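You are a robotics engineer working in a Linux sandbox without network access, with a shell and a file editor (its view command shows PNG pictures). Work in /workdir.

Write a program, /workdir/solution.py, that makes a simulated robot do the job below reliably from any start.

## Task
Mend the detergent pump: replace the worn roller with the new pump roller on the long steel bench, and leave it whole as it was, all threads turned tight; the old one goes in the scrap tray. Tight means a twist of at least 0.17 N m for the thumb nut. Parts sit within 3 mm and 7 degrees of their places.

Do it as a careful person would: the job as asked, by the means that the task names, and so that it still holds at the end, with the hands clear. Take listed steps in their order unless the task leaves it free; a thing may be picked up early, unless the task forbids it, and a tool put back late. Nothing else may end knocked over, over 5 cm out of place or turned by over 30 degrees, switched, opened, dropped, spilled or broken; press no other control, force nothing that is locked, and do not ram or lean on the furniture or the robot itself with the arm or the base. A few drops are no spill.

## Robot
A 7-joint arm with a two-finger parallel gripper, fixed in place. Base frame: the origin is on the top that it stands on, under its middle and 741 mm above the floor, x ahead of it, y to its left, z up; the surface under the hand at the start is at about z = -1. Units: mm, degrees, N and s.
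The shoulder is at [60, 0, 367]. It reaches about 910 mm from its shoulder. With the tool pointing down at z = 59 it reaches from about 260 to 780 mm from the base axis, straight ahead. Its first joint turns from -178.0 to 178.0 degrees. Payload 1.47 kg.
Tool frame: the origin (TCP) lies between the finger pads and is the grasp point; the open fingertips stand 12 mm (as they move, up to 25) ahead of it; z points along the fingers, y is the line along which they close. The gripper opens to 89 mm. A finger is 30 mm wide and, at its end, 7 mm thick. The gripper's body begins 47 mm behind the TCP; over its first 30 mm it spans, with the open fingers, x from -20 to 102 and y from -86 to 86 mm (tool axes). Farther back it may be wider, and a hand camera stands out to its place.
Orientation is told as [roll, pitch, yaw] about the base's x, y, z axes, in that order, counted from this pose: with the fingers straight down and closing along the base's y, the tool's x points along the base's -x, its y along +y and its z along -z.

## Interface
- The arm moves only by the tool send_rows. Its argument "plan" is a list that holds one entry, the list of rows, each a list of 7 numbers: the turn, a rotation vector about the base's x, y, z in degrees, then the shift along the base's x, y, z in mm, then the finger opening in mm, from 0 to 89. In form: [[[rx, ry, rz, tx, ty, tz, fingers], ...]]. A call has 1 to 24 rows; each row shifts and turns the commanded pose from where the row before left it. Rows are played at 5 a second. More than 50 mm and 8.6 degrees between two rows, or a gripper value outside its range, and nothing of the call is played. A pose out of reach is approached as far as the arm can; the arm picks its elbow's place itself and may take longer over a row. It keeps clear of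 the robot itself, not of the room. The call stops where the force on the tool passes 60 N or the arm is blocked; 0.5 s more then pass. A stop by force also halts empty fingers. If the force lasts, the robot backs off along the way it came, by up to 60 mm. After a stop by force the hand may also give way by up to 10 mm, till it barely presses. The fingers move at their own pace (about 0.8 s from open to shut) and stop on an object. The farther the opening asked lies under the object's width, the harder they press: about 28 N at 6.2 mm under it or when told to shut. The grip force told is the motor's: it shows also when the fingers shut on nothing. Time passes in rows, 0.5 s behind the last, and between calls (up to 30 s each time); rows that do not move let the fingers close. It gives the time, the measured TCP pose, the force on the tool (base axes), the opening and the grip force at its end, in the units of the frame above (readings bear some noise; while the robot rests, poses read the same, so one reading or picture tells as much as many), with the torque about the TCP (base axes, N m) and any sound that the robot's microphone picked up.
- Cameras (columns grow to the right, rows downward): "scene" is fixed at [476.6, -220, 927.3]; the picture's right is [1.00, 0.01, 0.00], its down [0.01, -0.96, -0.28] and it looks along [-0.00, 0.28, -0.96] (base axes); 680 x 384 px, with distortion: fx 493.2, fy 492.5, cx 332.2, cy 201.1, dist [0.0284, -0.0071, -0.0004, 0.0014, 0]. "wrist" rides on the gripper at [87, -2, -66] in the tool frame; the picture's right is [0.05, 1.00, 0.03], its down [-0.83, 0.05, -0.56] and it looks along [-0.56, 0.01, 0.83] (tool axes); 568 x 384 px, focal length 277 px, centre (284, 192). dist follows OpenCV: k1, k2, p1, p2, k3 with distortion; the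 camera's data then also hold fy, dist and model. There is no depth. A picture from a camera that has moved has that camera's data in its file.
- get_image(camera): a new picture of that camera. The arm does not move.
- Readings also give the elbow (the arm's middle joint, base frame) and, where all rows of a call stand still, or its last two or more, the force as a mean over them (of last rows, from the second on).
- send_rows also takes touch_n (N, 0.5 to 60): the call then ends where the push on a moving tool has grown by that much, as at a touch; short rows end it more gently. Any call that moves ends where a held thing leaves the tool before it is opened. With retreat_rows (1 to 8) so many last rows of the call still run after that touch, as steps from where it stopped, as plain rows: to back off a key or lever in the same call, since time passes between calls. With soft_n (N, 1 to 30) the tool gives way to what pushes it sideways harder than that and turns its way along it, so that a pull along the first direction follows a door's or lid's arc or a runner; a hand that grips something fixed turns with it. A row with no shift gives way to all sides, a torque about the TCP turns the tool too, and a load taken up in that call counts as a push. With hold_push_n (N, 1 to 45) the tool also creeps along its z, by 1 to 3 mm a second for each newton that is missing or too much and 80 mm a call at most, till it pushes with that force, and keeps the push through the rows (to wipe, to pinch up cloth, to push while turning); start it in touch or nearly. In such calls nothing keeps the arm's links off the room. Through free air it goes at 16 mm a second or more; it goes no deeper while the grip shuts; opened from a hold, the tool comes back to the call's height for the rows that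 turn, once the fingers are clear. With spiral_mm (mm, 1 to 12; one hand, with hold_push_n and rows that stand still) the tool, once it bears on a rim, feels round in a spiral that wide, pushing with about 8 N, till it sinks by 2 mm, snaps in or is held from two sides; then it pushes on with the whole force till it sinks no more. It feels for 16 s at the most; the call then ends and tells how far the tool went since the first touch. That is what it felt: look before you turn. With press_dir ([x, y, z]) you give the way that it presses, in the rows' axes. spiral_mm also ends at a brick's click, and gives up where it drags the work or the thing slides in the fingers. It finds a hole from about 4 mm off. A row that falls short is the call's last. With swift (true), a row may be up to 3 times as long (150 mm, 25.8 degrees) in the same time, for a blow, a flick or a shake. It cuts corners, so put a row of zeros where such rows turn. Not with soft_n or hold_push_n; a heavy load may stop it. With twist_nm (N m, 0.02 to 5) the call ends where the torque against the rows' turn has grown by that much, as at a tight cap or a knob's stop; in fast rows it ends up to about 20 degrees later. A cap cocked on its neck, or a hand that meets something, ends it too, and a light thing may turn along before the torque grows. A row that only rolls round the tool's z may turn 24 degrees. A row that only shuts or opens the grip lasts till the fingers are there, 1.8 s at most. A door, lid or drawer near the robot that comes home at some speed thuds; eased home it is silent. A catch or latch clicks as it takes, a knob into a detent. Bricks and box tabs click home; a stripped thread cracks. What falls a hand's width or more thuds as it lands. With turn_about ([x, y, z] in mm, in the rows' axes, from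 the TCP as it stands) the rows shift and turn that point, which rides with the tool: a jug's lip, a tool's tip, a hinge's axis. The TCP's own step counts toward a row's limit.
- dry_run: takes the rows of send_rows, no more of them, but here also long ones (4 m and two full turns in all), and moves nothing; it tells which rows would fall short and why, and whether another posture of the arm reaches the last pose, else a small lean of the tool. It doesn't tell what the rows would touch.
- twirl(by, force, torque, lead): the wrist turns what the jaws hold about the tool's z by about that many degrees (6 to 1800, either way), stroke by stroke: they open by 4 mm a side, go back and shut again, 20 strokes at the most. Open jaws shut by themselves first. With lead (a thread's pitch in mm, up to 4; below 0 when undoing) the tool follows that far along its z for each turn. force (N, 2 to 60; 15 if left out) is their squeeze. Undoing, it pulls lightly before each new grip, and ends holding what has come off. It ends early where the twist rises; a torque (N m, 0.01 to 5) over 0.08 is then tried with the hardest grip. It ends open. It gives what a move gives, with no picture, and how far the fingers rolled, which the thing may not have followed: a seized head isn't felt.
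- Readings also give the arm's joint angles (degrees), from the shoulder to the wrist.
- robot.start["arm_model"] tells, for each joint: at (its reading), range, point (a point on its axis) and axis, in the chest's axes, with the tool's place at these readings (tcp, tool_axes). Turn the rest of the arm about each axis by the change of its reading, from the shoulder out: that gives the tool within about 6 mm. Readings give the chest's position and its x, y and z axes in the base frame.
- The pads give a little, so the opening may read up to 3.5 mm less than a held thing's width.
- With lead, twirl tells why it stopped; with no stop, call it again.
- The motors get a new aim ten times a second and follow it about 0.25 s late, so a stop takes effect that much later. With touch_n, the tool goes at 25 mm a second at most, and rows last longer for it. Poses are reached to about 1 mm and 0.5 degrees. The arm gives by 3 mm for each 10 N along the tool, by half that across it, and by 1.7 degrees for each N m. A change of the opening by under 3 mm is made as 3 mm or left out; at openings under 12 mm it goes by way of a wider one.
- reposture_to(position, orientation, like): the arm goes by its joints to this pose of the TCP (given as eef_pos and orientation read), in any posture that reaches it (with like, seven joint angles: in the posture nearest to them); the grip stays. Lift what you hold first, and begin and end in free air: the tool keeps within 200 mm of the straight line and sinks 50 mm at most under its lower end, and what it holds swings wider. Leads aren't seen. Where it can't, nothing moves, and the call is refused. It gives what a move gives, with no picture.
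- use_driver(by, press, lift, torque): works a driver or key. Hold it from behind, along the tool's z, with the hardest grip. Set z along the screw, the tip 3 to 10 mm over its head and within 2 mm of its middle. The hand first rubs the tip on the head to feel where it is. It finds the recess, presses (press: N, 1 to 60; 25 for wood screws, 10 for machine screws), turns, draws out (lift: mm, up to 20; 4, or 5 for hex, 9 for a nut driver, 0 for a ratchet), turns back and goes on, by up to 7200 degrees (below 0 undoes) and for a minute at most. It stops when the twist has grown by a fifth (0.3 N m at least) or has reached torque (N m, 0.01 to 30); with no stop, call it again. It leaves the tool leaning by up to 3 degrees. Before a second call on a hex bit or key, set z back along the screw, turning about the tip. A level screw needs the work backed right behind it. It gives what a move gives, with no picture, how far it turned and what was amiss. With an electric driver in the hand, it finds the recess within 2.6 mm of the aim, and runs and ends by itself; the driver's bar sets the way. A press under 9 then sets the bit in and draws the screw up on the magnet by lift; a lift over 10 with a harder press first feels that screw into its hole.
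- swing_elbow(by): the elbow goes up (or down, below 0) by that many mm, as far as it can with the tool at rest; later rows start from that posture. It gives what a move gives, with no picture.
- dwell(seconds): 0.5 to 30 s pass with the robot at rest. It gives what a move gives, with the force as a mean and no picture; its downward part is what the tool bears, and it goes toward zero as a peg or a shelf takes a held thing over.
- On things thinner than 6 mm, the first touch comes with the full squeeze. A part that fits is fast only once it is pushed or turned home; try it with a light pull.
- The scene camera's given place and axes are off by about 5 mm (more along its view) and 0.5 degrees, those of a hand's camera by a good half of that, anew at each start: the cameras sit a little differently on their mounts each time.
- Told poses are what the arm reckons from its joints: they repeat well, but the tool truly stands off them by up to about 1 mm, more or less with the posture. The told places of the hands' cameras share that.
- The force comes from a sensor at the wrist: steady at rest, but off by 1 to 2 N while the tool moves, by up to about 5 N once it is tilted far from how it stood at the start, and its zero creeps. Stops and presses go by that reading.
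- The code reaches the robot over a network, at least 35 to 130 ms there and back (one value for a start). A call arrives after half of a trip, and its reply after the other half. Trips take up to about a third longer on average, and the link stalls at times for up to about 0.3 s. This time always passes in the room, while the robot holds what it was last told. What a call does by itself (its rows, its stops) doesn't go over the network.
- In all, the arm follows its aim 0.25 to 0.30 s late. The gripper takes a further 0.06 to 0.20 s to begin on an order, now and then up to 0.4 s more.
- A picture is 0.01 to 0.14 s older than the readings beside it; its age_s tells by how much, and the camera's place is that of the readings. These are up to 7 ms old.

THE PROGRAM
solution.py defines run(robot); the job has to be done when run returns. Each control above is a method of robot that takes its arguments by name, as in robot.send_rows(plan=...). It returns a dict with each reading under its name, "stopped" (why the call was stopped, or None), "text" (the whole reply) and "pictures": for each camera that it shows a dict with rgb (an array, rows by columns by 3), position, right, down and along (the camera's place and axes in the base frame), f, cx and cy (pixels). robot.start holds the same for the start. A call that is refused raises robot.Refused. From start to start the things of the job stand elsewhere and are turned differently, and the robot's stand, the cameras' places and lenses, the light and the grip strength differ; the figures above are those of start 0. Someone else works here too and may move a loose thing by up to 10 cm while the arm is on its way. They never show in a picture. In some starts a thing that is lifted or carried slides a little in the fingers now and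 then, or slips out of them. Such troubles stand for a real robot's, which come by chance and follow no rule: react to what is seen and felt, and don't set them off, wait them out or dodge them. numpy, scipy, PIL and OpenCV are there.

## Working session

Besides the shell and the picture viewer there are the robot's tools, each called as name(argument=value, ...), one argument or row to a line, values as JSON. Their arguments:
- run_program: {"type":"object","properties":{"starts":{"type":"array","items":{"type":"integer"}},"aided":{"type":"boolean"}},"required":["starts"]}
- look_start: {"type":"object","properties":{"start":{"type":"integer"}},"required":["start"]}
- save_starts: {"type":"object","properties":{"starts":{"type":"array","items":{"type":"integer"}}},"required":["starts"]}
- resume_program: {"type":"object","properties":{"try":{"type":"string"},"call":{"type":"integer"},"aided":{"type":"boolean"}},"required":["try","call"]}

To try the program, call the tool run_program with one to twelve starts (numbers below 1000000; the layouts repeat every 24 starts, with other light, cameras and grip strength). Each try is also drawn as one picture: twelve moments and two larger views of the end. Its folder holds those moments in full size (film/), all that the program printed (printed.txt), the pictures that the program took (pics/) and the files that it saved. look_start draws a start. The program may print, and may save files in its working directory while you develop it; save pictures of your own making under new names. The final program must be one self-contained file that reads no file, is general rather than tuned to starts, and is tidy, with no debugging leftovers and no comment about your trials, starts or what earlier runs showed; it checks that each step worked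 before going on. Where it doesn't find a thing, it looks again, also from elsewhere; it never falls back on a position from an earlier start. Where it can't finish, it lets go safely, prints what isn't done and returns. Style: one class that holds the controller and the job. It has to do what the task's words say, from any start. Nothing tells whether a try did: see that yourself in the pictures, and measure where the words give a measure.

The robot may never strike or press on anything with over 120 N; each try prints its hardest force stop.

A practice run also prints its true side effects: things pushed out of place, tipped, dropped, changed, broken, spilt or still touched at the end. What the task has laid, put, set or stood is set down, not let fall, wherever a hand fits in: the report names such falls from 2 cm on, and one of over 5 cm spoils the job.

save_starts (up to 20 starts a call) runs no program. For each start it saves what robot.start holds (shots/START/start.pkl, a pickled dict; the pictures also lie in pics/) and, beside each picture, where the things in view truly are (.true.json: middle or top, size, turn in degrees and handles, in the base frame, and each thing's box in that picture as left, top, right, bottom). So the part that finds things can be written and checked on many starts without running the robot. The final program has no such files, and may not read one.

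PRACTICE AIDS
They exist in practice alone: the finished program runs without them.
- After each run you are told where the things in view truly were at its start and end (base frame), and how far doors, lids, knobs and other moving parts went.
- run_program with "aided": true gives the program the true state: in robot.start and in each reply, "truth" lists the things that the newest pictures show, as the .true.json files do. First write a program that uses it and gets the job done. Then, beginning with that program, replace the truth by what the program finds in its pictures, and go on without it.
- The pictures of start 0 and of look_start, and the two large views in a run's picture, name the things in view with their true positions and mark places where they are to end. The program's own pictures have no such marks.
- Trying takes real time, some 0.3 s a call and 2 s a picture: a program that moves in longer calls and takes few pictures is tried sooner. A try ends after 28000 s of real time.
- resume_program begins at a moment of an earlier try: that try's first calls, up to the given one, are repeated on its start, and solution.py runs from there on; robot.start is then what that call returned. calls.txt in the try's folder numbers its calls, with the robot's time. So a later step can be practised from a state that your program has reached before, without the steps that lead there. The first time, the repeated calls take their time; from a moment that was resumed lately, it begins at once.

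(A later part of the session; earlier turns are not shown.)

run_program(
  starts=[44,50,51,52,53,54,55,56,57,58,59,61],
  aided=true,
)

```text
start 44: the program ran to its end; ended at 840 s after 549 calls; force stops 0; side effects: none; picture: runs/027_start44/film.png
truly, at the start (base frame, mm): pump roller middle [242.0, 221.0, 51.0], turned 14.0 degrees; pump roller middle [412.0, 357.0, 6.0], turned 123.0 degrees; pump roller middle [253.0, 258.0, 51.0], turned 15.0 degrees; roller retainer middle [257.0, 242.0, 70.0], turned 15.0 degrees; pump cover middle [258.0, 237.0, 69.0], turned 15.0 degrees; thumb nut middle [202.0, 222.0, 96.0], turned 162.0 degrees; thumb nut middle [314.0, 251.0, 95.0], turned 15.0 degrees; worn roller middle [280.0, 231.0, 51.0], turned 15.0 degrees; scrap tray top [426.0, 187.0, -1.0], turned 28.0 degrees; draw lever middle [-62.0, 392.0, 27.0], turned 23.0 degrees; draw lever middle [-45.0, 320.0, 27.0], turned 9.0 degrees; leaflet middle [235.0, 475.0, 127.0], turned 11.0 degrees; draw lever middle [-23.0, 257.0, 27.0], turned 3.0 degrees; pivot pin middle [48.0, 289.0, 2.0], turned -44.0 degrees; ice cream tap middle [-192.0, 293.0, 63.0], turned 5.0 degrees; leaflet middle [-233.0, 525.0, 127.0], turned 11.0 degrees
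truly, at the end (base frame, mm): pump roller middle [239.0, 219.0, 51.0], turned 14.0 degrees; pump roller middle [277.0, 229.0, 51.0], turned 119.0 degrees; pump roller middle [250.0, 256.0, 51.0], turned 13.0 degrees; roller retainer middle [254.0, 241.0, 70.0], turned 15.0 degrees; pump cover middle [256.0, 235.0, 69.0], turned 14.0 degrees; thumb nut middle [199.0, 220.0, 95.0], turned -68.0 degrees; thumb nut middle [311.0, 249.0, 95.0], turned -83.0 degrees; worn roller middle [426.0, 186.0, 10.0], turned 27.0 degrees; scrap tray top [426.0, 187.0, -1.0], turned 28.0 degrees; detergent pump middle [258.0, 225.0, 44.0], turned 15.0 degrees; leaflet middle [235.0, 475.0, 127.0], turned 11.0 degrees; scrap tray middle [426.0, 187.0, 9.0], turned 28.0 degrees; carbon cartridge middle [483.0, 26.0, 108.0], turned 118.0 degrees; pivot pin middle [48.0, 289.0, 2.0], turned -44.0 degrees; tumbler middle [307.0, -17.0, 41.0], turned -98.0 degrees; pizza box left back ear middle [537.0, 297.0, -4.0], turned to 0.0 degrees (shut 90.0, open 0.0)
truly, parts that move: pizza box left side turns from 90 (shut) to 0 (open) degrees: 0 at the start, 0 to 0 on the way, 0 at the end; pizza box left front ear turns from 90 (shut) to 0 (open) degrees: 0 at the start, 0 to 0 on the way, 0 at the end; pizza box left back ear turns from 90 (shut) to 0 (open) degrees: 0 at the start, 0 to 0 on the way, 0 at the end; pizza box left lid wing turns from 90 (shut) to 0 (open) degrees: 0 at the start, 0 to 0 on the way, 0 at the end; pizza box back wall turns from 90 (shut) to 0 (open) degrees: -0 at the start, -0 to -0 on the way, -0 at the end; pizza box lid turns from 90 (shut) to 0 (open) degrees: 0 at the start, 0 to 0 on the way, 0 at the end; pizza box front wall turns from 90 (shut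) to 0 (open) degrees: -0 at the start, -0 to -0 on the way, -0 at the end; pizza box lid flap turns from 90 (shut) to 0 (open) degrees: 0 at the start, 0 to 0 on the way, 0 at the end

start 50: the program ran to its end; ended at 815 s after 530 calls; force stops 0; side effects: none; picture: runs/027_start50/film.png
truly, at the start (base frame, mm): pump roller middle [247.0, -476.0, 58.0], turned -73.0 degrees; pump roller middle [259.0, -515.0, 58.0], turned -73.0 degrees; pump roller middle [194.0, -405.0, 10.0], turned 38.0 degrees; roller retainer middle [270.0, -490.0, 78.0], turned -73.0 degrees; pump cover middle [264.0, -492.0, 77.0], turned -73.0 degrees; thumb nut middle [246.0, -433.0, 105.0], turned 148.0 degrees; thumb nut middle [282.0, -551.0, 104.0], turned -73.0 degrees; worn roller middle [287.0, -485.0, 58.0], turned -73.0 degrees; scrap tray top [239.0, -670.0, 2.0], turned -90.0 degrees; draw lever middle [246.0, -217.0, 30.0], turned -90.0 degrees; pivot pin middle [334.0, -261.0, 5.0], turned -175.0 degrees; detergent pump middle [254.0, -495.0, 50.0], turned -73.0 degrees; draw lever middle [376.0, -198.0, 30.0], turned -80.0 degrees; tumbler middle [36.0, -590.0, 44.0], turned 105.0 degrees; leaflet middle [474.0, -490.0, 131.0], turned -85.0 degrees; drip tray middle [178.0, -63.0, 8.0], turned -85.0 degrees
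truly, at the end (base frame, mm): pump roller middle [247.0, -476.0, 58.0], turned -73.0 degrees; pump roller middle [259.0, -515.0, 58.0], turned -73.0 degrees; pump roller middle [288.0, -485.0, 58.0], turned 37.0 degrees; roller retainer middle [271.0, -490.0, 78.0], turned -73.0 degrees; pump cover middle [265.0, -492.0, 77.0], turned -73.0 degrees; thumb nut middle [247.0, -433.0, 104.0], turned 135.0 degrees; thumb nut middle [283.0, -550.0, 104.0], turned -59.0 degrees; worn roller middle [240.0, -670.0, 14.0], turned -76.0 degrees; scrap tray top [240.0, -670.0, 2.0], turned -90.0 degrees; detergent pump middle [254.0, -495.0, 50.0], turned -73.0 degrees; leaflet middle [474.0, -490.0, 131.0], turned -85.0 degrees; scrap tray middle [240.0, -670.0, 12.0], turned -90.0 degrees; tumbler middle [36.0, -590.0, 44.0], turned 105.0 degrees; pizza box left back ear middle [264.0, -771.0, 0.0], turned to 0.0 degrees (shut 90.0, open 0.0); pizza box left lid wing middle [371.0, -771.0, 0.0], turned to 0.0 degrees (shut 90.0, open 0.0); pizza box left side middle [157.0, -779.0, 0.0], turned to 0.0 degrees (shut 90.0, open 0.0)
truly, parts that move: pizza box left back ear turns from 90 (shut) to 0 (open) degrees: 0 at the start, 0 to 0 on the way, 0 at the end; pizza box left side turns from 90 (shut) to 0 (open) degrees: 0 at the start, 0 to 0 on the way, 0 at the end; pizza box left front ear turns from 90 (shut) to 0 (open) degrees: 0 at the start, 0 to 0 on the way, 0 at the end; pizza box left lid wing turns from 90 (shut) to 0 (open) degrees: 0 at the start, 0 to 0 on the way, 0 at the end; pizza box lid turns from 90 (shut) to 0 (open) degrees: 0 at the start, 0 to 0 on the way, 0 at the end; pizza box back wall turns from 90 (shut) to 0 (open) degrees: -0 at the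 start, -0 to -0 on the way, -0 at the end; pizza box front wall turns from 90 (shut) to 0 (open) degrees: -0 at the start, -0 to -0 on the way, -0 at the end

start 51: the program ran to its end; ended at 685 s after 469 calls; force stops 0; side effects: none; picture: runs/027_start51/film.png
truly, at the start (base frame, mm): pump roller middle [154.0, 572.0, 57.0], turned 46.0 degrees; pump roller middle [240.0, 428.0, 10.0], turned 179.0 degrees; pump roller middle [143.0, 612.0, 57.0], turned 46.0 degrees; roller retainer middle [156.0, 599.0, 78.0], turned 46.0 degrees; pump cover middle [160.0, 595.0, 77.0], turned 46.0 degrees; thumb nut middle [117.0, 551.0, 105.0], turned -94.0 degrees; thumb nut middle [203.0, 639.0, 105.0], turned 108.0 degrees; worn roller middle [183.0, 602.0, 57.0], turned 46.0 degrees; scrap tray top [246.0, 731.0, 2.0], turned -171.0 degrees
truly, at the end (base frame, mm): pump roller middle [154.0, 572.0, 57.0], turned 46.0 degrees; pump roller middle [183.0, 601.0, 57.0], turned 169.0 degrees; pump roller middle [143.0, 612.0, 57.0], turned 46.0 degrees; roller retainer middle [156.0, 600.0, 78.0], turned 46.0 degrees; pump cover middle [159.0, 595.0, 77.0], turned 46.0 degrees; thumb nut middle [117.0, 551.0, 104.0], turned 117.0 degrees; thumb nut middle [203.0, 639.0, 104.0], turned 79.0 degrees; worn roller middle [249.0, 736.0, 14.0], turned 82.0 degrees; scrap tray top [247.0, 731.0, 2.0], turned -171.0 degrees; detergent pump middle [168.0, 587.0, 50.0], turned 46.0 degrees; leaflet middle [-3.0, 707.0, 130.0], turned 55.0 degrees; scrap tray middle [247.0, 731.0, 12.0], turned -171.0 degrees; pizza box left back ear middle [338.0, 790.0, -1.0], turned to 0.0 degrees (shut 90.0, open 0.0); pizza box left lid wing middle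 [255.0, 858.0, -1.0], turned to 0.0 degrees (shut 90.0, open 0.0); pizza box left side middle [426.0, 728.0, -1.0], turned to 0.0 degrees (shut 90.0, open 0.0); pivot pin middle [-41.0, 442.0, 4.0], turned -35.0 degrees
truly, parts that move: pizza box left front ear turns from 90 (shut) to 0 (open) degrees: 0 at the start, 0 to 0 on the way, 0 at the end; pizza box left side turns from 90 (shut) to 0 (open) degrees: 0 at the start, 0 to 0 on the way, 0 at the end; pizza box left back ear turns from 90 (shut) to 0 (open) degrees: 0 at the start, 0 to 0 on the way, 0 at the end; pizza box left lid wing turns from 90 (shut) to 0 (open) degrees: 0 at the start, 0 to 0 on the way, 0 at the end; pizza box back wall turns from 90 (shut) to 0 (open) degrees: -0 at the start, -0 to -0 on the way, -0 at the end; pizza box lid turns from 90 (shut) to 0 (open) degrees: 0 at the start, 0 to 0 on the way, 0 at the end

start 52: the program ran to its end; ended at 825 s after 535 calls; force stops 0; side effects: none; picture: runs/027_start52/film.png
truly, at the start (base frame, mm): pump roller middle [107.0, 446.0, 49.0], turned 73.0 degrees; pump roller middle [54.0, 285.0, 4.0], turned 69.0 degrees; pump roller middle [80.0, 474.0, 49.0], turned 73.0 degrees; roller retainer middle [96.0, 470.0, 68.0], turned 73.0 degrees; pump cover middle [102.0, 468.0, 67.0], turned 73.0 degrees; thumb nut middle [85.0, 413.0, 92.0], turned 73.0 degrees; thumb nut middle [118.0, 523.0, 94.0], turned -76.0 degrees; worn roller middle [118.0, 483.0, 49.0], turned 73.0 degrees; scrap tray top [147.0, 603.0, -3.0], turned -127.0 degrees; leaflet middle [-98.0, 595.0, 125.0], turned 56.0 degrees; detergent pump middle [111.0, 465.0, 41.0], turned 73.0 degrees; pivot pin middle [-131.0,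 328.0, 0.0], turned -34.0 degrees; carbon cartridge middle [257.0, 388.0, 106.0], turned -75.0 degrees; draw lever middle [-114.0, 234.0, 25.0], turned 47.0 degrees; draw lever middle [-188.0, 280.0, 25.0], turned 64.0 degrees; scrap tray middle [147.0, 603.0, 7.0], turned -127.0 degrees
truly, at the end (base frame, mm): pump roller middle [108.0, 446.0, 49.0], turned 72.0 degrees; pump roller middle [120.0, 482.0, 49.0], turned 27.0 degrees; pump roller middle [82.0, 474.0, 49.0], turned 73.0 degrees; roller retainer middle [98.0, 469.0, 68.0], turned 72.0 degrees; pump cover middle [103.0, 467.0, 67.0], turned 72.0 degrees; thumb nut middle [85.0, 412.0, 92.0], turned 44.0 degrees; thumb nut middle [121.0, 522.0, 92.0], turned -51.0 degrees; worn roller middle [148.0, 603.0, 8.0], turned 73.0 degrees; scrap tray top [147.0, 603.0, -3.0], turned -127.0 degrees; carbon cartridge middle [257.0, 388.0, 106.0], turned -75.0 degrees; detergent pump middle [113.0, 464.0, 41.0], turned 72.0 degrees; leaflet middle [-98.0, 595.0, 125.0], turned 56.0 degrees; scrap tray middle [147.0, 603.0, 7.0], turned -127.0 degrees; pizza box left back ear middle [241.0, 684.0, -6.0], turned to 0.0 degrees (shut 90.0, open 0.0); pizza box left lid wing middle [157.0, 750.0, -6.0], turned to 0.0 degrees (shut 90.0, open 0.0); pizza box left side middle [330.0, 624.0, -6.0], turned to 0.0 degrees (shut 90.0, open 0.0)
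truly, parts that move: pizza box left back ear turns from 90 (shut) to 0 (open) degrees: 0 at the start, 0 to 0 on the way, 0 at the end; pizza box left side turns from 90 (shut) to 0 (open) degrees: 0 at the start, 0 to 0 on the way, 0 at the end; pizza box left front ear turns from 90 (shut) to 0 (open) degrees: 0 at the start, 0 to 0 on the way, 0 at the end; pizza box left lid wing turns from 90 (shut) to 0 (open) degrees: 0 at the start, 0 to 0 on the way, 0 at the end; pizza box back wall turns from 90 (shut) to 0 (open) degrees: -0 at the start, -0 to -0 on the way, -0 at the end; pizza box lid turns from 90 (shut) to 0 (open) degrees: 0 at the start, 0 to 0 on the way, 0 at the end

start 53: the program ran to its end; ended at 875 s after 577 calls; force stops 0; side effects: none; picture: runs/027_start53/film.png
truly, at the start (base frame, mm): pump roller middle [299.0, -552.0, 51.0], turned -73.0 degrees; pump roller middle [311.0, -591.0, 51.0], turned -73.0 degrees; pump roller middle [236.0, -408.0, 3.0], turned 74.0 degrees; roller retainer middle [322.0, -566.0, 71.0], turned -73.0 degrees; pump cover middle [316.0, -568.0, 70.0], turned -73.0 degrees; thumb nut middle [299.0, -509.0, 99.0], turned -128.0 degrees; thumb nut middle [334.0, -627.0, 98.0], turned -73.0 degrees; worn roller middle [339.0, -561.0, 51.0], turned -73.0 degrees; scrap tray top [261.0, -721.0, -5.0], turned -96.0 degrees; draw lever middle [268.0, -272.0, 23.0], turned -78.0 degrees; pivot pin middle [327.0, -312.0, -2.0], turned -171.0 degrees; draw lever middle [361.0, -245.0, 23.0], turned -59.0 degrees; ice cream tap middle [306.0, -110.0, 55.0], turned -78.0 degrees; kitchen roll middle [45.0, -432.0, 106.0], turned -136.0 degrees; draw lever middle [428.0, -225.0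, 23.0], turned -54.0 degrees; drip tray middle [166.0, -140.0, 1.0], turned -78.0 degrees
truly, at the end (base frame, mm): pump roller middle [298.0, -551.0, 51.0], turned -73.0 degrees; pump roller middle [310.0, -591.0, 51.0], turned -74.0 degrees; pump roller middle [338.0, -561.0, 51.0], turned 144.0 degrees; roller retainer middle [322.0, -567.0, 71.0], turned -74.0 degrees; pump cover middle [316.0, -568.0, 70.0], turned -74.0 degrees; thumb nut middle [298.0, -509.0, 98.0], turned -175.0 degrees; thumb nut middle [333.0, -627.0, 98.0], turned 16.0 degrees; worn roller middle [261.0, -723.0, 7.0], turned -87.0 degrees; scrap tray top [261.0, -722.0, -5.0], turned -96.0 degrees; detergent pump middle [305.0, -571.0, 43.0], turned -74.0 degrees; leaflet middle [513.0, -526.0, 124.0], turned -78.0 degrees; scrap tray middle [261.0, -722.0, 5.0], turned -96.0 degrees; dish soap bottle middle [34.0, -595.0, 121.0], turned -59.0 degrees; kitchen roll middle [45.0, -432.0, 106.0], turned -136.0 degrees; pizza box left back ear middle [341.0, -831.0, -7.0], turned to 0.0 degrees (shut 90.0, open 0.0); pizza box left lid wing middle [447.0, -817.0, -7.0], turned to 0.0 degrees (shut 90.0, open 0.0)
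truly, parts that move: pizza box left back ear turns from 90 (shut) to 0 (open) degrees: 0 at the start, 0 to 0 on the way, 0 at the end; pizza box left lid wing turns from 90 (shut) to 0 (open) degrees: 0 at the start, 0 to 0 on the way, 0 at the end; pizza box left side turns from 90 (shut) to 0 (open) degrees: 0 at the start, 0 to 0 on the way, 0 at the end; pizza box left front ear turns from 90 (shut) to 0 (open) degrees: 0 at the start, 0 to 0 on the way, 0 at the end; pizza box front wall turns from 90 (shut) to 0 (open) degrees: -0 at the start, -0 to -0 on the way, -0 at the end; pizza box wall top turns from 90 (shut) to 0 (open) degrees: 0 at the start, 0 to 0 on the way, 0 at the end; pizza box back wall turns from 90 (shut) to 0 (open) degrees: -0 at the start, -0 to -0 on the way, -0 at the end; pizza box lid turns from 90 (shut) to 0 (open) degrees: 0 at the start, 0 to 0 on the way, 0 at the end

start 54: the program ran to its end; ended at 709 s after 467 calls; force stops 0; side effects: none; picture: runs/027_start54/film.png
truly, at the start (base frame, mm): pump roller middle [290.0, -369.0, 52.0], turned -83.0 degrees; pump roller middle [384.0, -244.0, 5.0], turned 171.0 degrees; pump roller middle [328.0, -385.0, 52.0], turned -83.0 degrees; roller retainer middle [310.0, -387.0, 72.0], turned -83.0 degrees; pump cover middle [304.0, -388.0, 71.0], turned -83.0 degrees; thumb nut middle [297.0, -327.0, 99.0], turned 74.0 degrees; thumb nut middle [312.0, -448.0, 100.0], turned 32.0 degrees; worn roller middle [295.0, -409.0, 52.0], turned -83.0 degrees; scrap tray top [399.0, -538.0, -2.0], turned -79.0 degrees; leaflet middle [533.0, -351.0, 126.0], turned -79.0 degrees; pivot pin middle [369.0, -138.0, 1.0], turned -169.0 degrees; draw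 lever middle [420.0, -72.0, 26.0], turned -89.0 degrees; draw lever middle [327.0, -95.0, 26.0], turned -87.0 degrees; draw lever middle [455.0, -29.0, 26.0], turned -125.0 degrees; detergent pump middle [294.0, -389.0, 45.0], turned -83.0 degrees; ice cream tap middle [343.0, 106.0, 59.0], turned -75.0 degrees
truly, at the end (base frame, mm): pump roller middle [291.0, -368.0, 52.0], turned -84.0 degrees; pump roller middle [295.0, -408.0, 52.0], turned -180.0 degrees; pump roller middle [328.0, -384.0, 52.0], turned -84.0 degrees; roller retainer middle [311.0, -386.0, 72.0], turned -83.0 degrees; pump cover middle [305.0, -386.0, 71.0], turned -83.0 degrees; thumb nut middle [297.0, -326.0, 98.0], turned -28.0 degrees; thumb nut middle [312.0, -447.0, 98.0], turned -10.0 degrees; worn roller middle [399.0, -538.0, 9.0], turned -87.0 degrees; scrap tray top [399.0, -538.0, -2.0], turned -79.0 degrees; detergent pump middle [294.0, -388.0, 45.0], turned -83.0 degrees; leaflet middle [533.0, -351.0, 126.0], turned -79.0 degrees; scrap tray middle [399.0, -538.0, 8.0], turned -79.0 degrees; pizza box left back ear middle [355.0, -652.0, -5.0], turned to 0.0 degrees (shut 90.0, open 0.0); pizza box left side middle [249.0, -672.0, -5.0], turned to 0.0 degrees (shut 90.0, open 0.0); pizza box left lid wing middle [461.0, -641.0, -5.0], turned to 0.0 degrees (shut 90.0, open 0.0); pivot pin middle [369.0, -138.0, 1.0], turned -169.0 degrees
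truly, parts that move: pizza box left back ear turns from 90 (shut) to 0 (open) degrees: 0 at the start, 0 to 0 on the way, 0 at the end; pizza box left side turns from 90 (shut) to 0 (open) degrees: 0 at the start, 0 to 0 on the way, 0 at the end; pizza box left front ear turns from 90 (shut) to 0 (open) degrees: 0 at the start, 0 to 0 on the way, 0 at the end; pizza box left lid wing turns from 90 (shut) to 0 (open) degrees: 0 at the start, 0 to 0 on the way, 0 at the end; pizza box back wall turns from 90 (shut) to 0 (open) degrees: -0 at the start, -0 to -0 on the way, -0 at the end; pizza box lid turns from 90 (shut) to 0 (open) degrees: 0 at the start, 0 to 0 on the way, 0 at the end

start 55: the program ran to its end; ended at 711 s after 483 calls; force stops 0; side effects: none; picture: runs/027_start55/film.png
truly, at the start (base frame, mm): pump roller middle [516.0, -336.0, 49.0], turned -65.0 degrees; pump roller middle [288.0, -305.0, 3.0], turned 138.0 degrees; pump roller middle [556.0, -340.0, 49.0], turned -65.0 degrees; roller retainer middle [540.0, -347.0, 69.0], turned -65.0 degrees; pump cover middle [535.0, -350.0, 68.0], turned -65.0 degrees; thumb nut middle [509.0, -295.0, 96.0], turned 138.0 degrees; thumb nut middle [560.0, -404.0, 96.0], turned -168.0 degrees; worn roller middle [533.0, -373.0, 49.0], turned -65.0 degrees; scrap tray top [624.0, -483.0, -5.0], turned 54.0 degrees; draw lever middle [390.0, -108.0, 23.0], turned -68.0 degrees; detergent pump middle [525.0, -354.0, 42.0], turned -65.0 degrees; pivot pin middle [470.0, -104.0, -2.0], turned -137.0 degrees; drip tray middle [221.0, -43.0, 1.0], turned -49.0 degrees; draw lever middle [446.0, -53.0, 23.0], turned -69.0 degrees
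truly, at the end (base frame, mm): pump roller middle [517.0, -336.0, 49.0], turned -66.0 degrees; pump roller middle [534.0, -373.0, 49.0], turned 118.0 degrees; pump roller middle [557.0, -340.0, 49.0], turned -66.0 degrees; roller retainer middle [541.0, -347.0, 69.0], turned -66.0 degrees; pump cover middle [536.0, -350.0, 68.0], turned -65.0 degrees; thumb nut middle [511.0, -295.0, 95.0], turned -89.0 degrees; thumb nut middle [561.0, -404.0, 95.0], turned -32.0 degrees; worn roller middle [628.0, -488.0, 7.0], turned -43.0 degrees; scrap tray top [624.0, -483.0, -5.0], turned 54.0 degrees; detergent pump middle [527.0, -354.0, 42.0], turned -65.0 degrees; scrap tray middle [624.0, -483.0, 5.0], turned 54.0 degrees; leaflet middle [712.0, -210.0, 124.0], turned -49.0 degrees; pizza box left back ear middle [711.0, -560.0, -8.0], turned to 0.0 degrees (shut 90.0, open 0.0); pizza box left side middle [630.0, -631.0, -8.0], turned to 0.0 degrees (shut 90.0, open 0.0); pizza box left lid wing middle [797.0, -497.0, -8.0], turned to 0.0 degrees (shut 90.0, open 0.0); pivot pin middle [470.0, -104.0, -2.0], turned -137.0 degrees
truly, parts that move: pizza box left back ear turns from 90 (shut) to 0 (open) degrees: 0 at the start, 0 to 0 on the way, 0 at the end; pizza box left side turns from 90 (shut) to 0 (open) degrees: 0 at the start, 0 to 0 on the way, 0 at the end; pizza box left lid wing turns from 90 (shut) to 0 (open) degrees: 0 at the start, 0 to 0 on the way, 0 at the end; pizza box lid turns from 90 (shut) to 0 (open) degrees: 0 at the start, 0 to 0 on the way, 0 at the end; pizza box left front ear turns from 90 (shut) to 0 (open) degrees: 0 at the start, 0 to 0 on the way, 0 at the end; pizza box back wall turns from 90 (shut) to 0 (open) degrees: -0 at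 the start, -0 to -0 on the way, -0 at the end

start 56: the program ran to its end; ended at 815 s after 524 calls; force stops 0; side effects: none; picture: runs/027_start56/film.png
truly, at the start (base frame, mm): pump roller middle [285.0, -291.0, 5.0], turned 54.0 degrees; pump roller middle [480.0, -339.0, 52.0], turned -61.0 degrees; pump roller middle [502.0, -304.0, 52.0], turned -61.0 degrees; roller retainer middle [486.0, -313.0, 73.0], turned -61.0 degrees; pump cover middle [481.0, -315.0, 72.0], turned -61.0 degrees; thumb nut middle [451.0, -262.0, 99.0], turned 178.0 degrees; thumb nut middle [511.0, -369.0, 99.0], turned -61.0 degrees; worn roller middle [461.0, -303.0, 52.0], turned -61.0 degrees; scrap tray top [632.0, -400.0, -3.0], turned 128.0 degrees; detergent pump middle [471.0, -321.0, 45.0], turned -61.0 degrees; pizza box left front ear middle [474.0, -656.0, -5.0], turned to 0.0 degrees (shut 90.0, open 0.0)
truly, at the end (base frame, mm): pump roller middle [460.0, -303.0, 52.0], turned 54.0 degrees; pump roller middle [480.0, -339.0, 52.0], turned -60.0 degrees; pump roller middle [501.0, -304.0, 52.0], turned -60.0 degrees; roller retainer middle [486.0, -312.0, 73.0], turned -61.0 degrees; pump cover middle [481.0, -315.0, 72.0], turned -60.0 degrees; thumb nut middle [451.0, -261.0, 99.0], turned -81.0 degrees; thumb nut middle [511.0, -368.0, 99.0], turned 37.0 degrees; worn roller middle [632.0, -401.0, 9.0], turned -46.0 degrees; scrap tray top [632.0, -400.0, -3.0], turned 128.0 degrees; detergent pump middle [471.0, -320.0, 45.0], turned -61.0 degrees; scrap tray middle [632.0, -400.0, 7.0], turned 128.0 degrees; leaflet middle [682.0, -173.0, 126.0], turned -54.0 degrees; pizza box left back ear middle [648.0, -527.0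, -5.0], turned to 0.0 degrees (shut 90.0, open 0.0); pizza box left side middle [562.0, -591.0, -5.0], turned to 0.0 degrees (shut 90.0, open 0.0); pizza box left lid wing middle [739.0, -471.0, -5.0], turned to 0.0 degrees (shut 90.0, open 0.0); pizza box left front ear middle [474.0, -656.0, -5.0], turned to 0.0 degrees (shut 90.0, open 0.0)
truly, parts that move: pizza box left front ear turns from 90 (shut) to 0 (open) degrees: 0 at the start, 0 to 0 on the way, 0 at the end; pizza box left side turns from 90 (shut) to 0 (open) degrees: 0 at the start, 0 to 0 on the way, 0 at the end; pizza box left back ear turns from 90 (shut) to 0 (open) degrees: 0 at the start, 0 to 0 on the way, 0 at the end; pizza box left lid wing turns from 90 (shut) to 0 (open) degrees: 0 at the start, 0 to 0 on the way, 0 at the end; pizza box back wall turns from 90 (shut) to 0 (open) degrees: -0 at the start, -0 to -0 on the way, -0 at the end; pizza box front wall turns from 90 (shut) to 0 (open) degrees: -0 at the start, -0 to -0 on the way, -0 at the end; pizza box lid turns from 90 (shut) to 0 (open) degrees: 0 at the start, 0 to 0 on the way, 0 at the end

start 57: the program ran to its end; ended at 835 s after 525 calls; force stops 0; side effects: none; picture: runs/027_start57/film.png
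truly, at the start (base frame, mm): pump roller middle [112.0, 618.0, 58.0], turned 56.0 degrees; pump roller middle [61.0, 716.0, 11.0], turned 156.0 degrees; pump roller middle [93.0, 655.0, 58.0], turned 56.0 degrees; roller retainer middle [108.0, 645.0, 79.0], turned 56.0 degrees; pump cover middle [113.0, 642.0, 78.0], turned 56.0 degrees; thumb nut middle [79.0, 590.0, 105.0], turned 56.0 degrees; thumb nut middle [147.0, 693.0, 107.0], turned 169.0 degrees; worn roller middle [135.0, 652.0, 58.0], turned 57.0 degrees; scrap tray top [234.0, 766.0, 3.0], turned 69.0 degrees; draw lever middle [-40.0, 396.0, 31.0], turned 55.0 degrees; drip tray middle [-24.0, 242.0, 9.0], turned 102.0 degrees; pivot pin middle [-90.0, 495.0, 5.0], turned -31.0 degrees; draw lever middle [-139.0, 468.0, 31.0], turned 68.0 degrees; detergent pump middle [122.0, 636.0, 51.0], turned 56.0 degrees; ice cream tap middle [-234.0, 319.0, 68.0], turned 79.0 degrees; draw lever middle [-213.0, 500.0, 31.0], turned 54.0 degrees
truly, at the end (base frame, mm): pump roller middle [113.0, 617.0, 58.0], turned 57.0 degrees; pump roller middle [136.0, 652.0, 58.0], turned 67.0 degrees; pump roller middle [94.0, 654.0, 58.0], turned 57.0 degrees; roller retainer middle [110.0, 644.0, 79.0], turned 57.0 degrees; pump cover middle [114.0, 641.0, 78.0], turned 57.0 degrees; thumb nut middle [80.0, 589.0, 105.0], turned -103.0 degrees; thumb nut middle [148.0, 692.0, 105.0], turned -53.0 degrees; worn roller middle [239.0, 779.0, 15.0], turned 67.0 degrees; scrap tray top [234.0, 766.0, 3.0], turned 69.0 degrees; detergent pump middle [123.0, 635.0, 51.0], turned 57.0 degrees; leaflet middle [-69.0, 763.0, 131.0], turned 59.0 degrees; scrap tray middle [234.0, 766.0, 13.0], turned 69.0 degrees;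 pizza box left back ear middle [265.0, 868.0, 0.0], turned to 0.0 degrees (shut 90.0, open 0.0); pizza box left side middle [357.0, 812.0, 0.0], turned to 0.0 degrees (shut 90.0, open 0.0); pivot pin middle [-90.0, 495.0, 5.0], turned -31.0 degrees; pizza box left lid wing middle [178.0, 931.0, 0.0], turned to 0.0 degrees (shut 90.0, open 0.0)
truly, parts that move: pizza box left back ear turns from 90 (shut) to 0 (open) degrees: 0 at the start, 0 to 0 on the way, 0 at the end; pizza box left side turns from 90 (shut) to 0 (open) degrees: 0 at the start, 0 to 0 on the way, 0 at the end; pizza box left lid wing turns from 90 (shut) to 0 (open) degrees: 0 at the start, 0 to 0 on the way, 0 at the end; pizza box back wall turns from 90 (shut) to 0 (open) degrees: -0 at the start, -0 to -0 on the way, -0 at the end; pizza box lid turns from 90 (shut) to 0 (open) degrees: 0 at the start, 0 to 0 on the way, 0 at the end

start 58: the program ran to its end; ended at 813 s after 511 calls; force stops 0; side effects: none; picture: runs/027_start58/film.png
truly, at the start (base frame, mm): pump roller middle [212.0, 457.0, 50.0], turned 50.0 degrees; pump roller middle [114.0, 370.0, 2.0], turned -103.0 degrees; pump roller middle [198.0, 496.0, 50.0], turned 50.0 degrees; roller retainer middle [211.0, 485.0, 70.0], turned 50.0 degrees; pump cover middle [216.0, 481.0, 69.0], turned 50.0 degrees; thumb nut middle [177.0, 434.0, 98.0], turned -33.0 degrees; thumb nut middle [255.0, 528.0, 98.0], turned 34.0 degrees; worn roller middle [238.0, 489.0, 50.0], turned 50.0 degrees; scrap tray top [262.0, 625.0, -6.0], turned 71.0 degrees; carbon cartridge middle [298.0, 283.0, 103.0], turned -17.0 degrees; pivot pin middle [-31.0, 375.0, -3.0], turned -40.0 degrees; draw lever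 middle [-15.0, 291.0, 22.0], turned 77.0 degrees; detergent pump middle [224.0, 474.0, 42.0], turned 50.0 degrees; draw lever middle [-94.0, 367.0, 22.0], turned 66.0 degrees; leaflet middle [30.0, 644.0, 123.0], turned 47.0 degrees; ice cream tap middle [-213.0, 234.0, 59.0], turned 56.0 degrees
truly, at the end (base frame, mm): pump roller middle [213.0, 457.0, 50.0], turned 50.0 degrees; pump roller middle [240.0, 488.0, 50.0], turned -72.0 degrees; pump roller middle [199.0, 496.0, 50.0], turned 49.0 degrees; roller retainer middle [213.0, 484.0, 70.0], turned 50.0 degrees; pump cover middle [217.0, 481.0, 69.0], turned 50.0 degrees; thumb nut middle [178.0, 434.0, 96.0], turned -51.0 degrees; thumb nut middle [257.0, 527.0, 96.0], turned 37.0 degrees; worn roller middle [263.0, 625.0, 6.0], turned 72.0 degrees; scrap tray top [262.0, 625.0, -6.0], turned 71.0 degrees; detergent pump middle [226.0, 473.0, 42.0], turned 50.0 degrees; carbon cartridge middle [298.0, 283.0, 103.0], turned -17.0 degrees; scrap tray middle [262.0, 625.0, 4.0], turned 71.0 degrees; leaflet middle [30.0, 644.0, 123.0], turned 47.0 degrees; pizza box left back ear middle [378.0, 680.0, -8.0], turned to 0.0 degrees (shut 90.0, open 0.0); pizza box left side middle [457.0, 608.0, -8.0], turned to 0.0 degrees (shut 90.0, open 0.0); pizza box left lid wing middle [306.0, 759.0, -8.0], turned to 0.0 degrees (shut 90.0, open 0.0)
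truly, parts that move: pizza box left back ear turns from 90 (shut) to 0 (open) degrees: 0 at the start, 0 to 0 on the way, 0 at the end; pizza box left side turns from 90 (shut) to 0 (open) degrees: 0 at the start, 0 to 0 on the way, 0 at the end; pizza box left front ear turns from 90 (shut) to 0 (open) degrees: 0 at the start, 0 to 0 on the way, 0 at the end; pizza box left lid wing turns from 90 (shut) to 0 (open) degrees: 0 at the start, 0 to 0 on the way, 0 at the end; pizza box front wall turns from 90 (shut) to 0 (open) degrees: -0 at the start, -0 to -0 on the way, -0 at the end; pizza box back wall turns from 90 (shut) to 0 (open) degrees: -0 at the start, -0 to -0 on the way, -0 at the end

start 59: the program ran to its end; ended at 822 s after 524 calls; force stops 0; side effects: none; picture: runs/027_start59/film.png
truly, at the start (base frame, mm): pump roller middle [259.0, 375.0, 50.0], turned 48.0 degrees; pump roller middle [351.0, 316.0, 5.0], turned -171.0 degrees; pump roller middle [247.0, 412.0, 50.0], turned 48.0 degrees; roller retainer middle [259.0, 401.0, 69.0], turned 48.0 degrees; pump cover middle [264.0, 397.0, 69.0], turned 48.0 degrees; thumb nut middle [224.0, 354.0, 96.0], turned -59.0 degrees; thumb nut middle [303.0, 441.0, 96.0], turned 88.0 degrees; worn roller middle [285.0, 404.0, 50.0], turned 48.0 degrees; scrap tray top [399.0, 496.0, -2.0], turned 45.0 degrees; soda crystals tub middle [316.0, 160.0, 49.0], turned -98.0 degrees; tumbler middle [528.0, 300.0, 40.0], turned -15.0 degrees; detergent pump middle [271.0, 390.0, 43.0], turned 48.0 degrees; pizza box left front ear middle [623.0, 384.0, -5.0], turned to 0.0 degrees (shut 90.0, open 0.0)
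truly, at the end (base frame, mm): pump roller middle [260.0, 375.0, 50.0], turned 47.0 degrees; pump roller middle [286.0, 403.0, 50.0], turned -142.0 degrees; pump roller middle [248.0, 412.0, 50.0], turned 47.0 degrees; roller retainer middle [260.0, 400.0, 69.0], turned 47.0 degrees; pump cover middle [264.0, 396.0, 69.0], turned 48.0 degrees; thumb nut middle [225.0, 354.0, 94.0], turned 98.0 degrees; thumb nut middle [304.0, 440.0, 94.0], turned -7.0 degrees; worn roller middle [401.0, 496.0, 9.0], turned 46.0 degrees; scrap tray top [399.0, 496.0, -2.0], turned 45.0 degrees; detergent pump middle [272.0, 390.0, 43.0], turned 47.0 degrees; leaflet middle [154.0, 606.0, 126.0], turned 34.0 degrees; scrap tray middle [399.0, 496.0, 8.0], turned 45.0 degrees; soda crystals tub middle [316.0, 160.0, 49.0], turned -98.0 degrees; tumbler middle [528.0, 300.0, 40.0], turned -15.0 degrees; pizza box left back ear middle [501.0, 563.0, -5.0], turned to 0.0 degrees (shut 90.0, open 0.0); pizza box left side middle [562.0, 474.0, -5.0], turned to 0.0 degrees (shut 90.0, open 0.0)
truly, parts that move: pizza box left front ear turns from 90 (shut) to 0 (open) degrees: 0 at the start, 0 to 0 on the way, 0 at the end; pizza box left side turns from 90 (shut) to 0 (open) degrees: 0 at the start, 0 to 0 on the way, 0 at the end; pizza box left back ear turns from 90 (shut) to 0 (open) degrees: 0 at the start, 0 to 0 on the way, 0 at the end; pizza box left lid wing turns from 90 (shut) to 0 (open) degrees: 0 at the start, 0 to 0 on the way, 0 at the end; pizza box lid turns from 90 (shut) to 0 (open) degrees: 0 at the start, 0 to 0 on the way, 0 at the end; pizza box back wall turns from 90 (shut) to 0 (open) degrees: -0 at the start, -0 to -0 on the way, -0 at the end

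start 61: the program ran to its end; ended at 738 s after 479 calls; force stops 0; side effects: none; picture: runs/027_start61/film.png
truly, at the start (base frame, mm): pump roller middle [220.0, 470.0, 48.0], turned 52.0 degrees; pump roller middle [152.0, 293.0, 4.0], turned -73.0 degrees; pump roller middle [206.0, 506.0, 48.0], turned 52.0 degrees; roller retainer middle [219.0, 496.0, 67.0], turned 52.0 degrees; pump cover middle [223.0, 492.0, 66.0], turned 52.0 degrees; thumb nut middle [188.0, 447.0, 93.0], turned -22.0 degrees; thumb nut middle [259.0, 538.0, 92.0], turned 52.0 degrees; worn roller middle [244.0, 501.0, 48.0], turned 52.0 degrees; scrap tray top [302.0, 624.0, -3.0], turned 40.0 degrees; carbon cartridge middle [336.0, 306.0, 106.0], turned -121.0 degrees; detergent pump middle [231.0, 486.0, 41.0], turned 52.0 degrees; pizza box left front ear middle [562.0, 521.0, -6.0], turned to 0.0 degrees (shut 90.0, open 0.0); pizza box left side middle [486.0, 599.0, -6.0], turned to 0.0 degrees (shut 90.0, open 0.0); scrap tray middle [302.0, 624.0, 7.0], turned 40.0 degrees
truly, at the end (base frame, mm): pump roller middle [220.0, 469.0, 48.0], turned 52.0 degrees; pump roller middle [244.0, 500.0, 48.0], turned -113.0 degrees; pump roller middle [205.0, 505.0, 48.0], turned 52.0 degrees; roller retainer middle [218.0, 494.0, 67.0], turned 52.0 degrees; pump cover middle [223.0, 491.0, 66.0], turned 52.0 degrees; thumb nut middle [163.0, 416.0, 5.0], turned 141.0 degrees; thumb nut middle [216.0, 332.0, 2.0], turned -150.0 degrees; worn roller middle [303.0, 625.0, 8.0], turned 52.0 degrees; scrap tray top [302.0, 624.0, -3.0], turned 40.0 degrees; carbon cartridge middle [336.0, 306.0, 106.0], turned -121.0 degrees; detergent pump middle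 [231.0, 485.0, 41.0], turned 52.0 degrees; leaflet middle [62.0, 663.0, 125.0], turned 44.0 degrees; scrap tray middle [302.0, 624.0, 7.0], turned 40.0 degrees
truly, parts that move: pizza box left front ear turns from 90 (shut) to 0 (open) degrees: 0 at the start, 0 to 0 on the way, 0 at the end; pizza box left side turns from 90 (shut) to 0 (open) degrees: 0 at the start, 0 to 0 on the way, 0 at the end; pizza box left back ear turns from 90 (shut) to 0 (open) degrees: 0 at the start, 0 to 0 on the way, 0 at the end; pizza box left lid wing turns from 90 (shut) to 0 (open) degrees: 0 at the start, 0 to 0 on the way, 0 at the end; pizza box front wall turns from 90 (shut) to 0 (open) degrees: -0 at the start, -0 to -0 on the way, -0 at the end; pizza box wall top turns from 90 (shut) to 0 (open) degrees: 0 at the start, 0 to 0 on the way, 0 at the end
Stopped, as the hand cannot get to a place. Not done: fasten the second thumb nut, fasten the first thumb nut.
```

```bash
cd /workdir && cp -r dev /tmp/dev_027; grep -E "MISHAP|SLID|turn up" runs/027*/log.txt | cut -c10-190; grep -h "^tray" runs/027*/log.txt | grep -E "\] \[[0-9.]+\] @" | awk -F'[][]' '{print $4}' | sort -n | head -8 | tr '\n' ' '
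```

```text
start44/log.txt:SLID @281
start44/log.txt:MISHAP refit the retainer did not go into its place [254.5, 235.1, 95.3] 14.8 @281
start51/log.txt:SLID @198
start53/log.txt:MISHAP set_aside the thumb nut did not come to stand [220.9, -656.1, 44.3] 25.6 @164
start53/log.txt:MISHAP set_aside the thumb nut did not come to stand [340.8, -464.2, 60.1] 25.6 @177
start53/log.txt:MISHAP set_aside the thumb nut did not come to stand [261.1, -656.2, 60.3] 25.6 @191
start61/log.txt:MISHAP set_aside the thumb nut is no longer held [95.2, 444.6, 52.8] 0.0 @173
start61/log.txt:turn up 58.0 49.84 0 @185
start61/log.txt:turn up 180 -47.81 -25.0 @376
start61/log.txt:turn up 58.0 78.78 0 @399
start61/log.txt:turn up 58.0 14.31 -25.0 @421
start61/log.txt:MISHAP fasten the hand cannot get to a place [150.8, 404.3, 334.7] 34.4 @444
start61/log.txt:MISHAP fasten the hand cannot get to a place [165.2, 419.4, 333.9] 34.4 @454
start61/log.txt:MISHAP fasten the hand cannot get to a place [165.3, 419.9, 334.4] 34.4 @464
start61/log.txt:MISHAP fasten the hand cannot get to a place [165.1, 419.4, 334.7] 34.4 @474
0.75 0.75 0.98 0.98 1.0 1.0 1.0 1.0 
```

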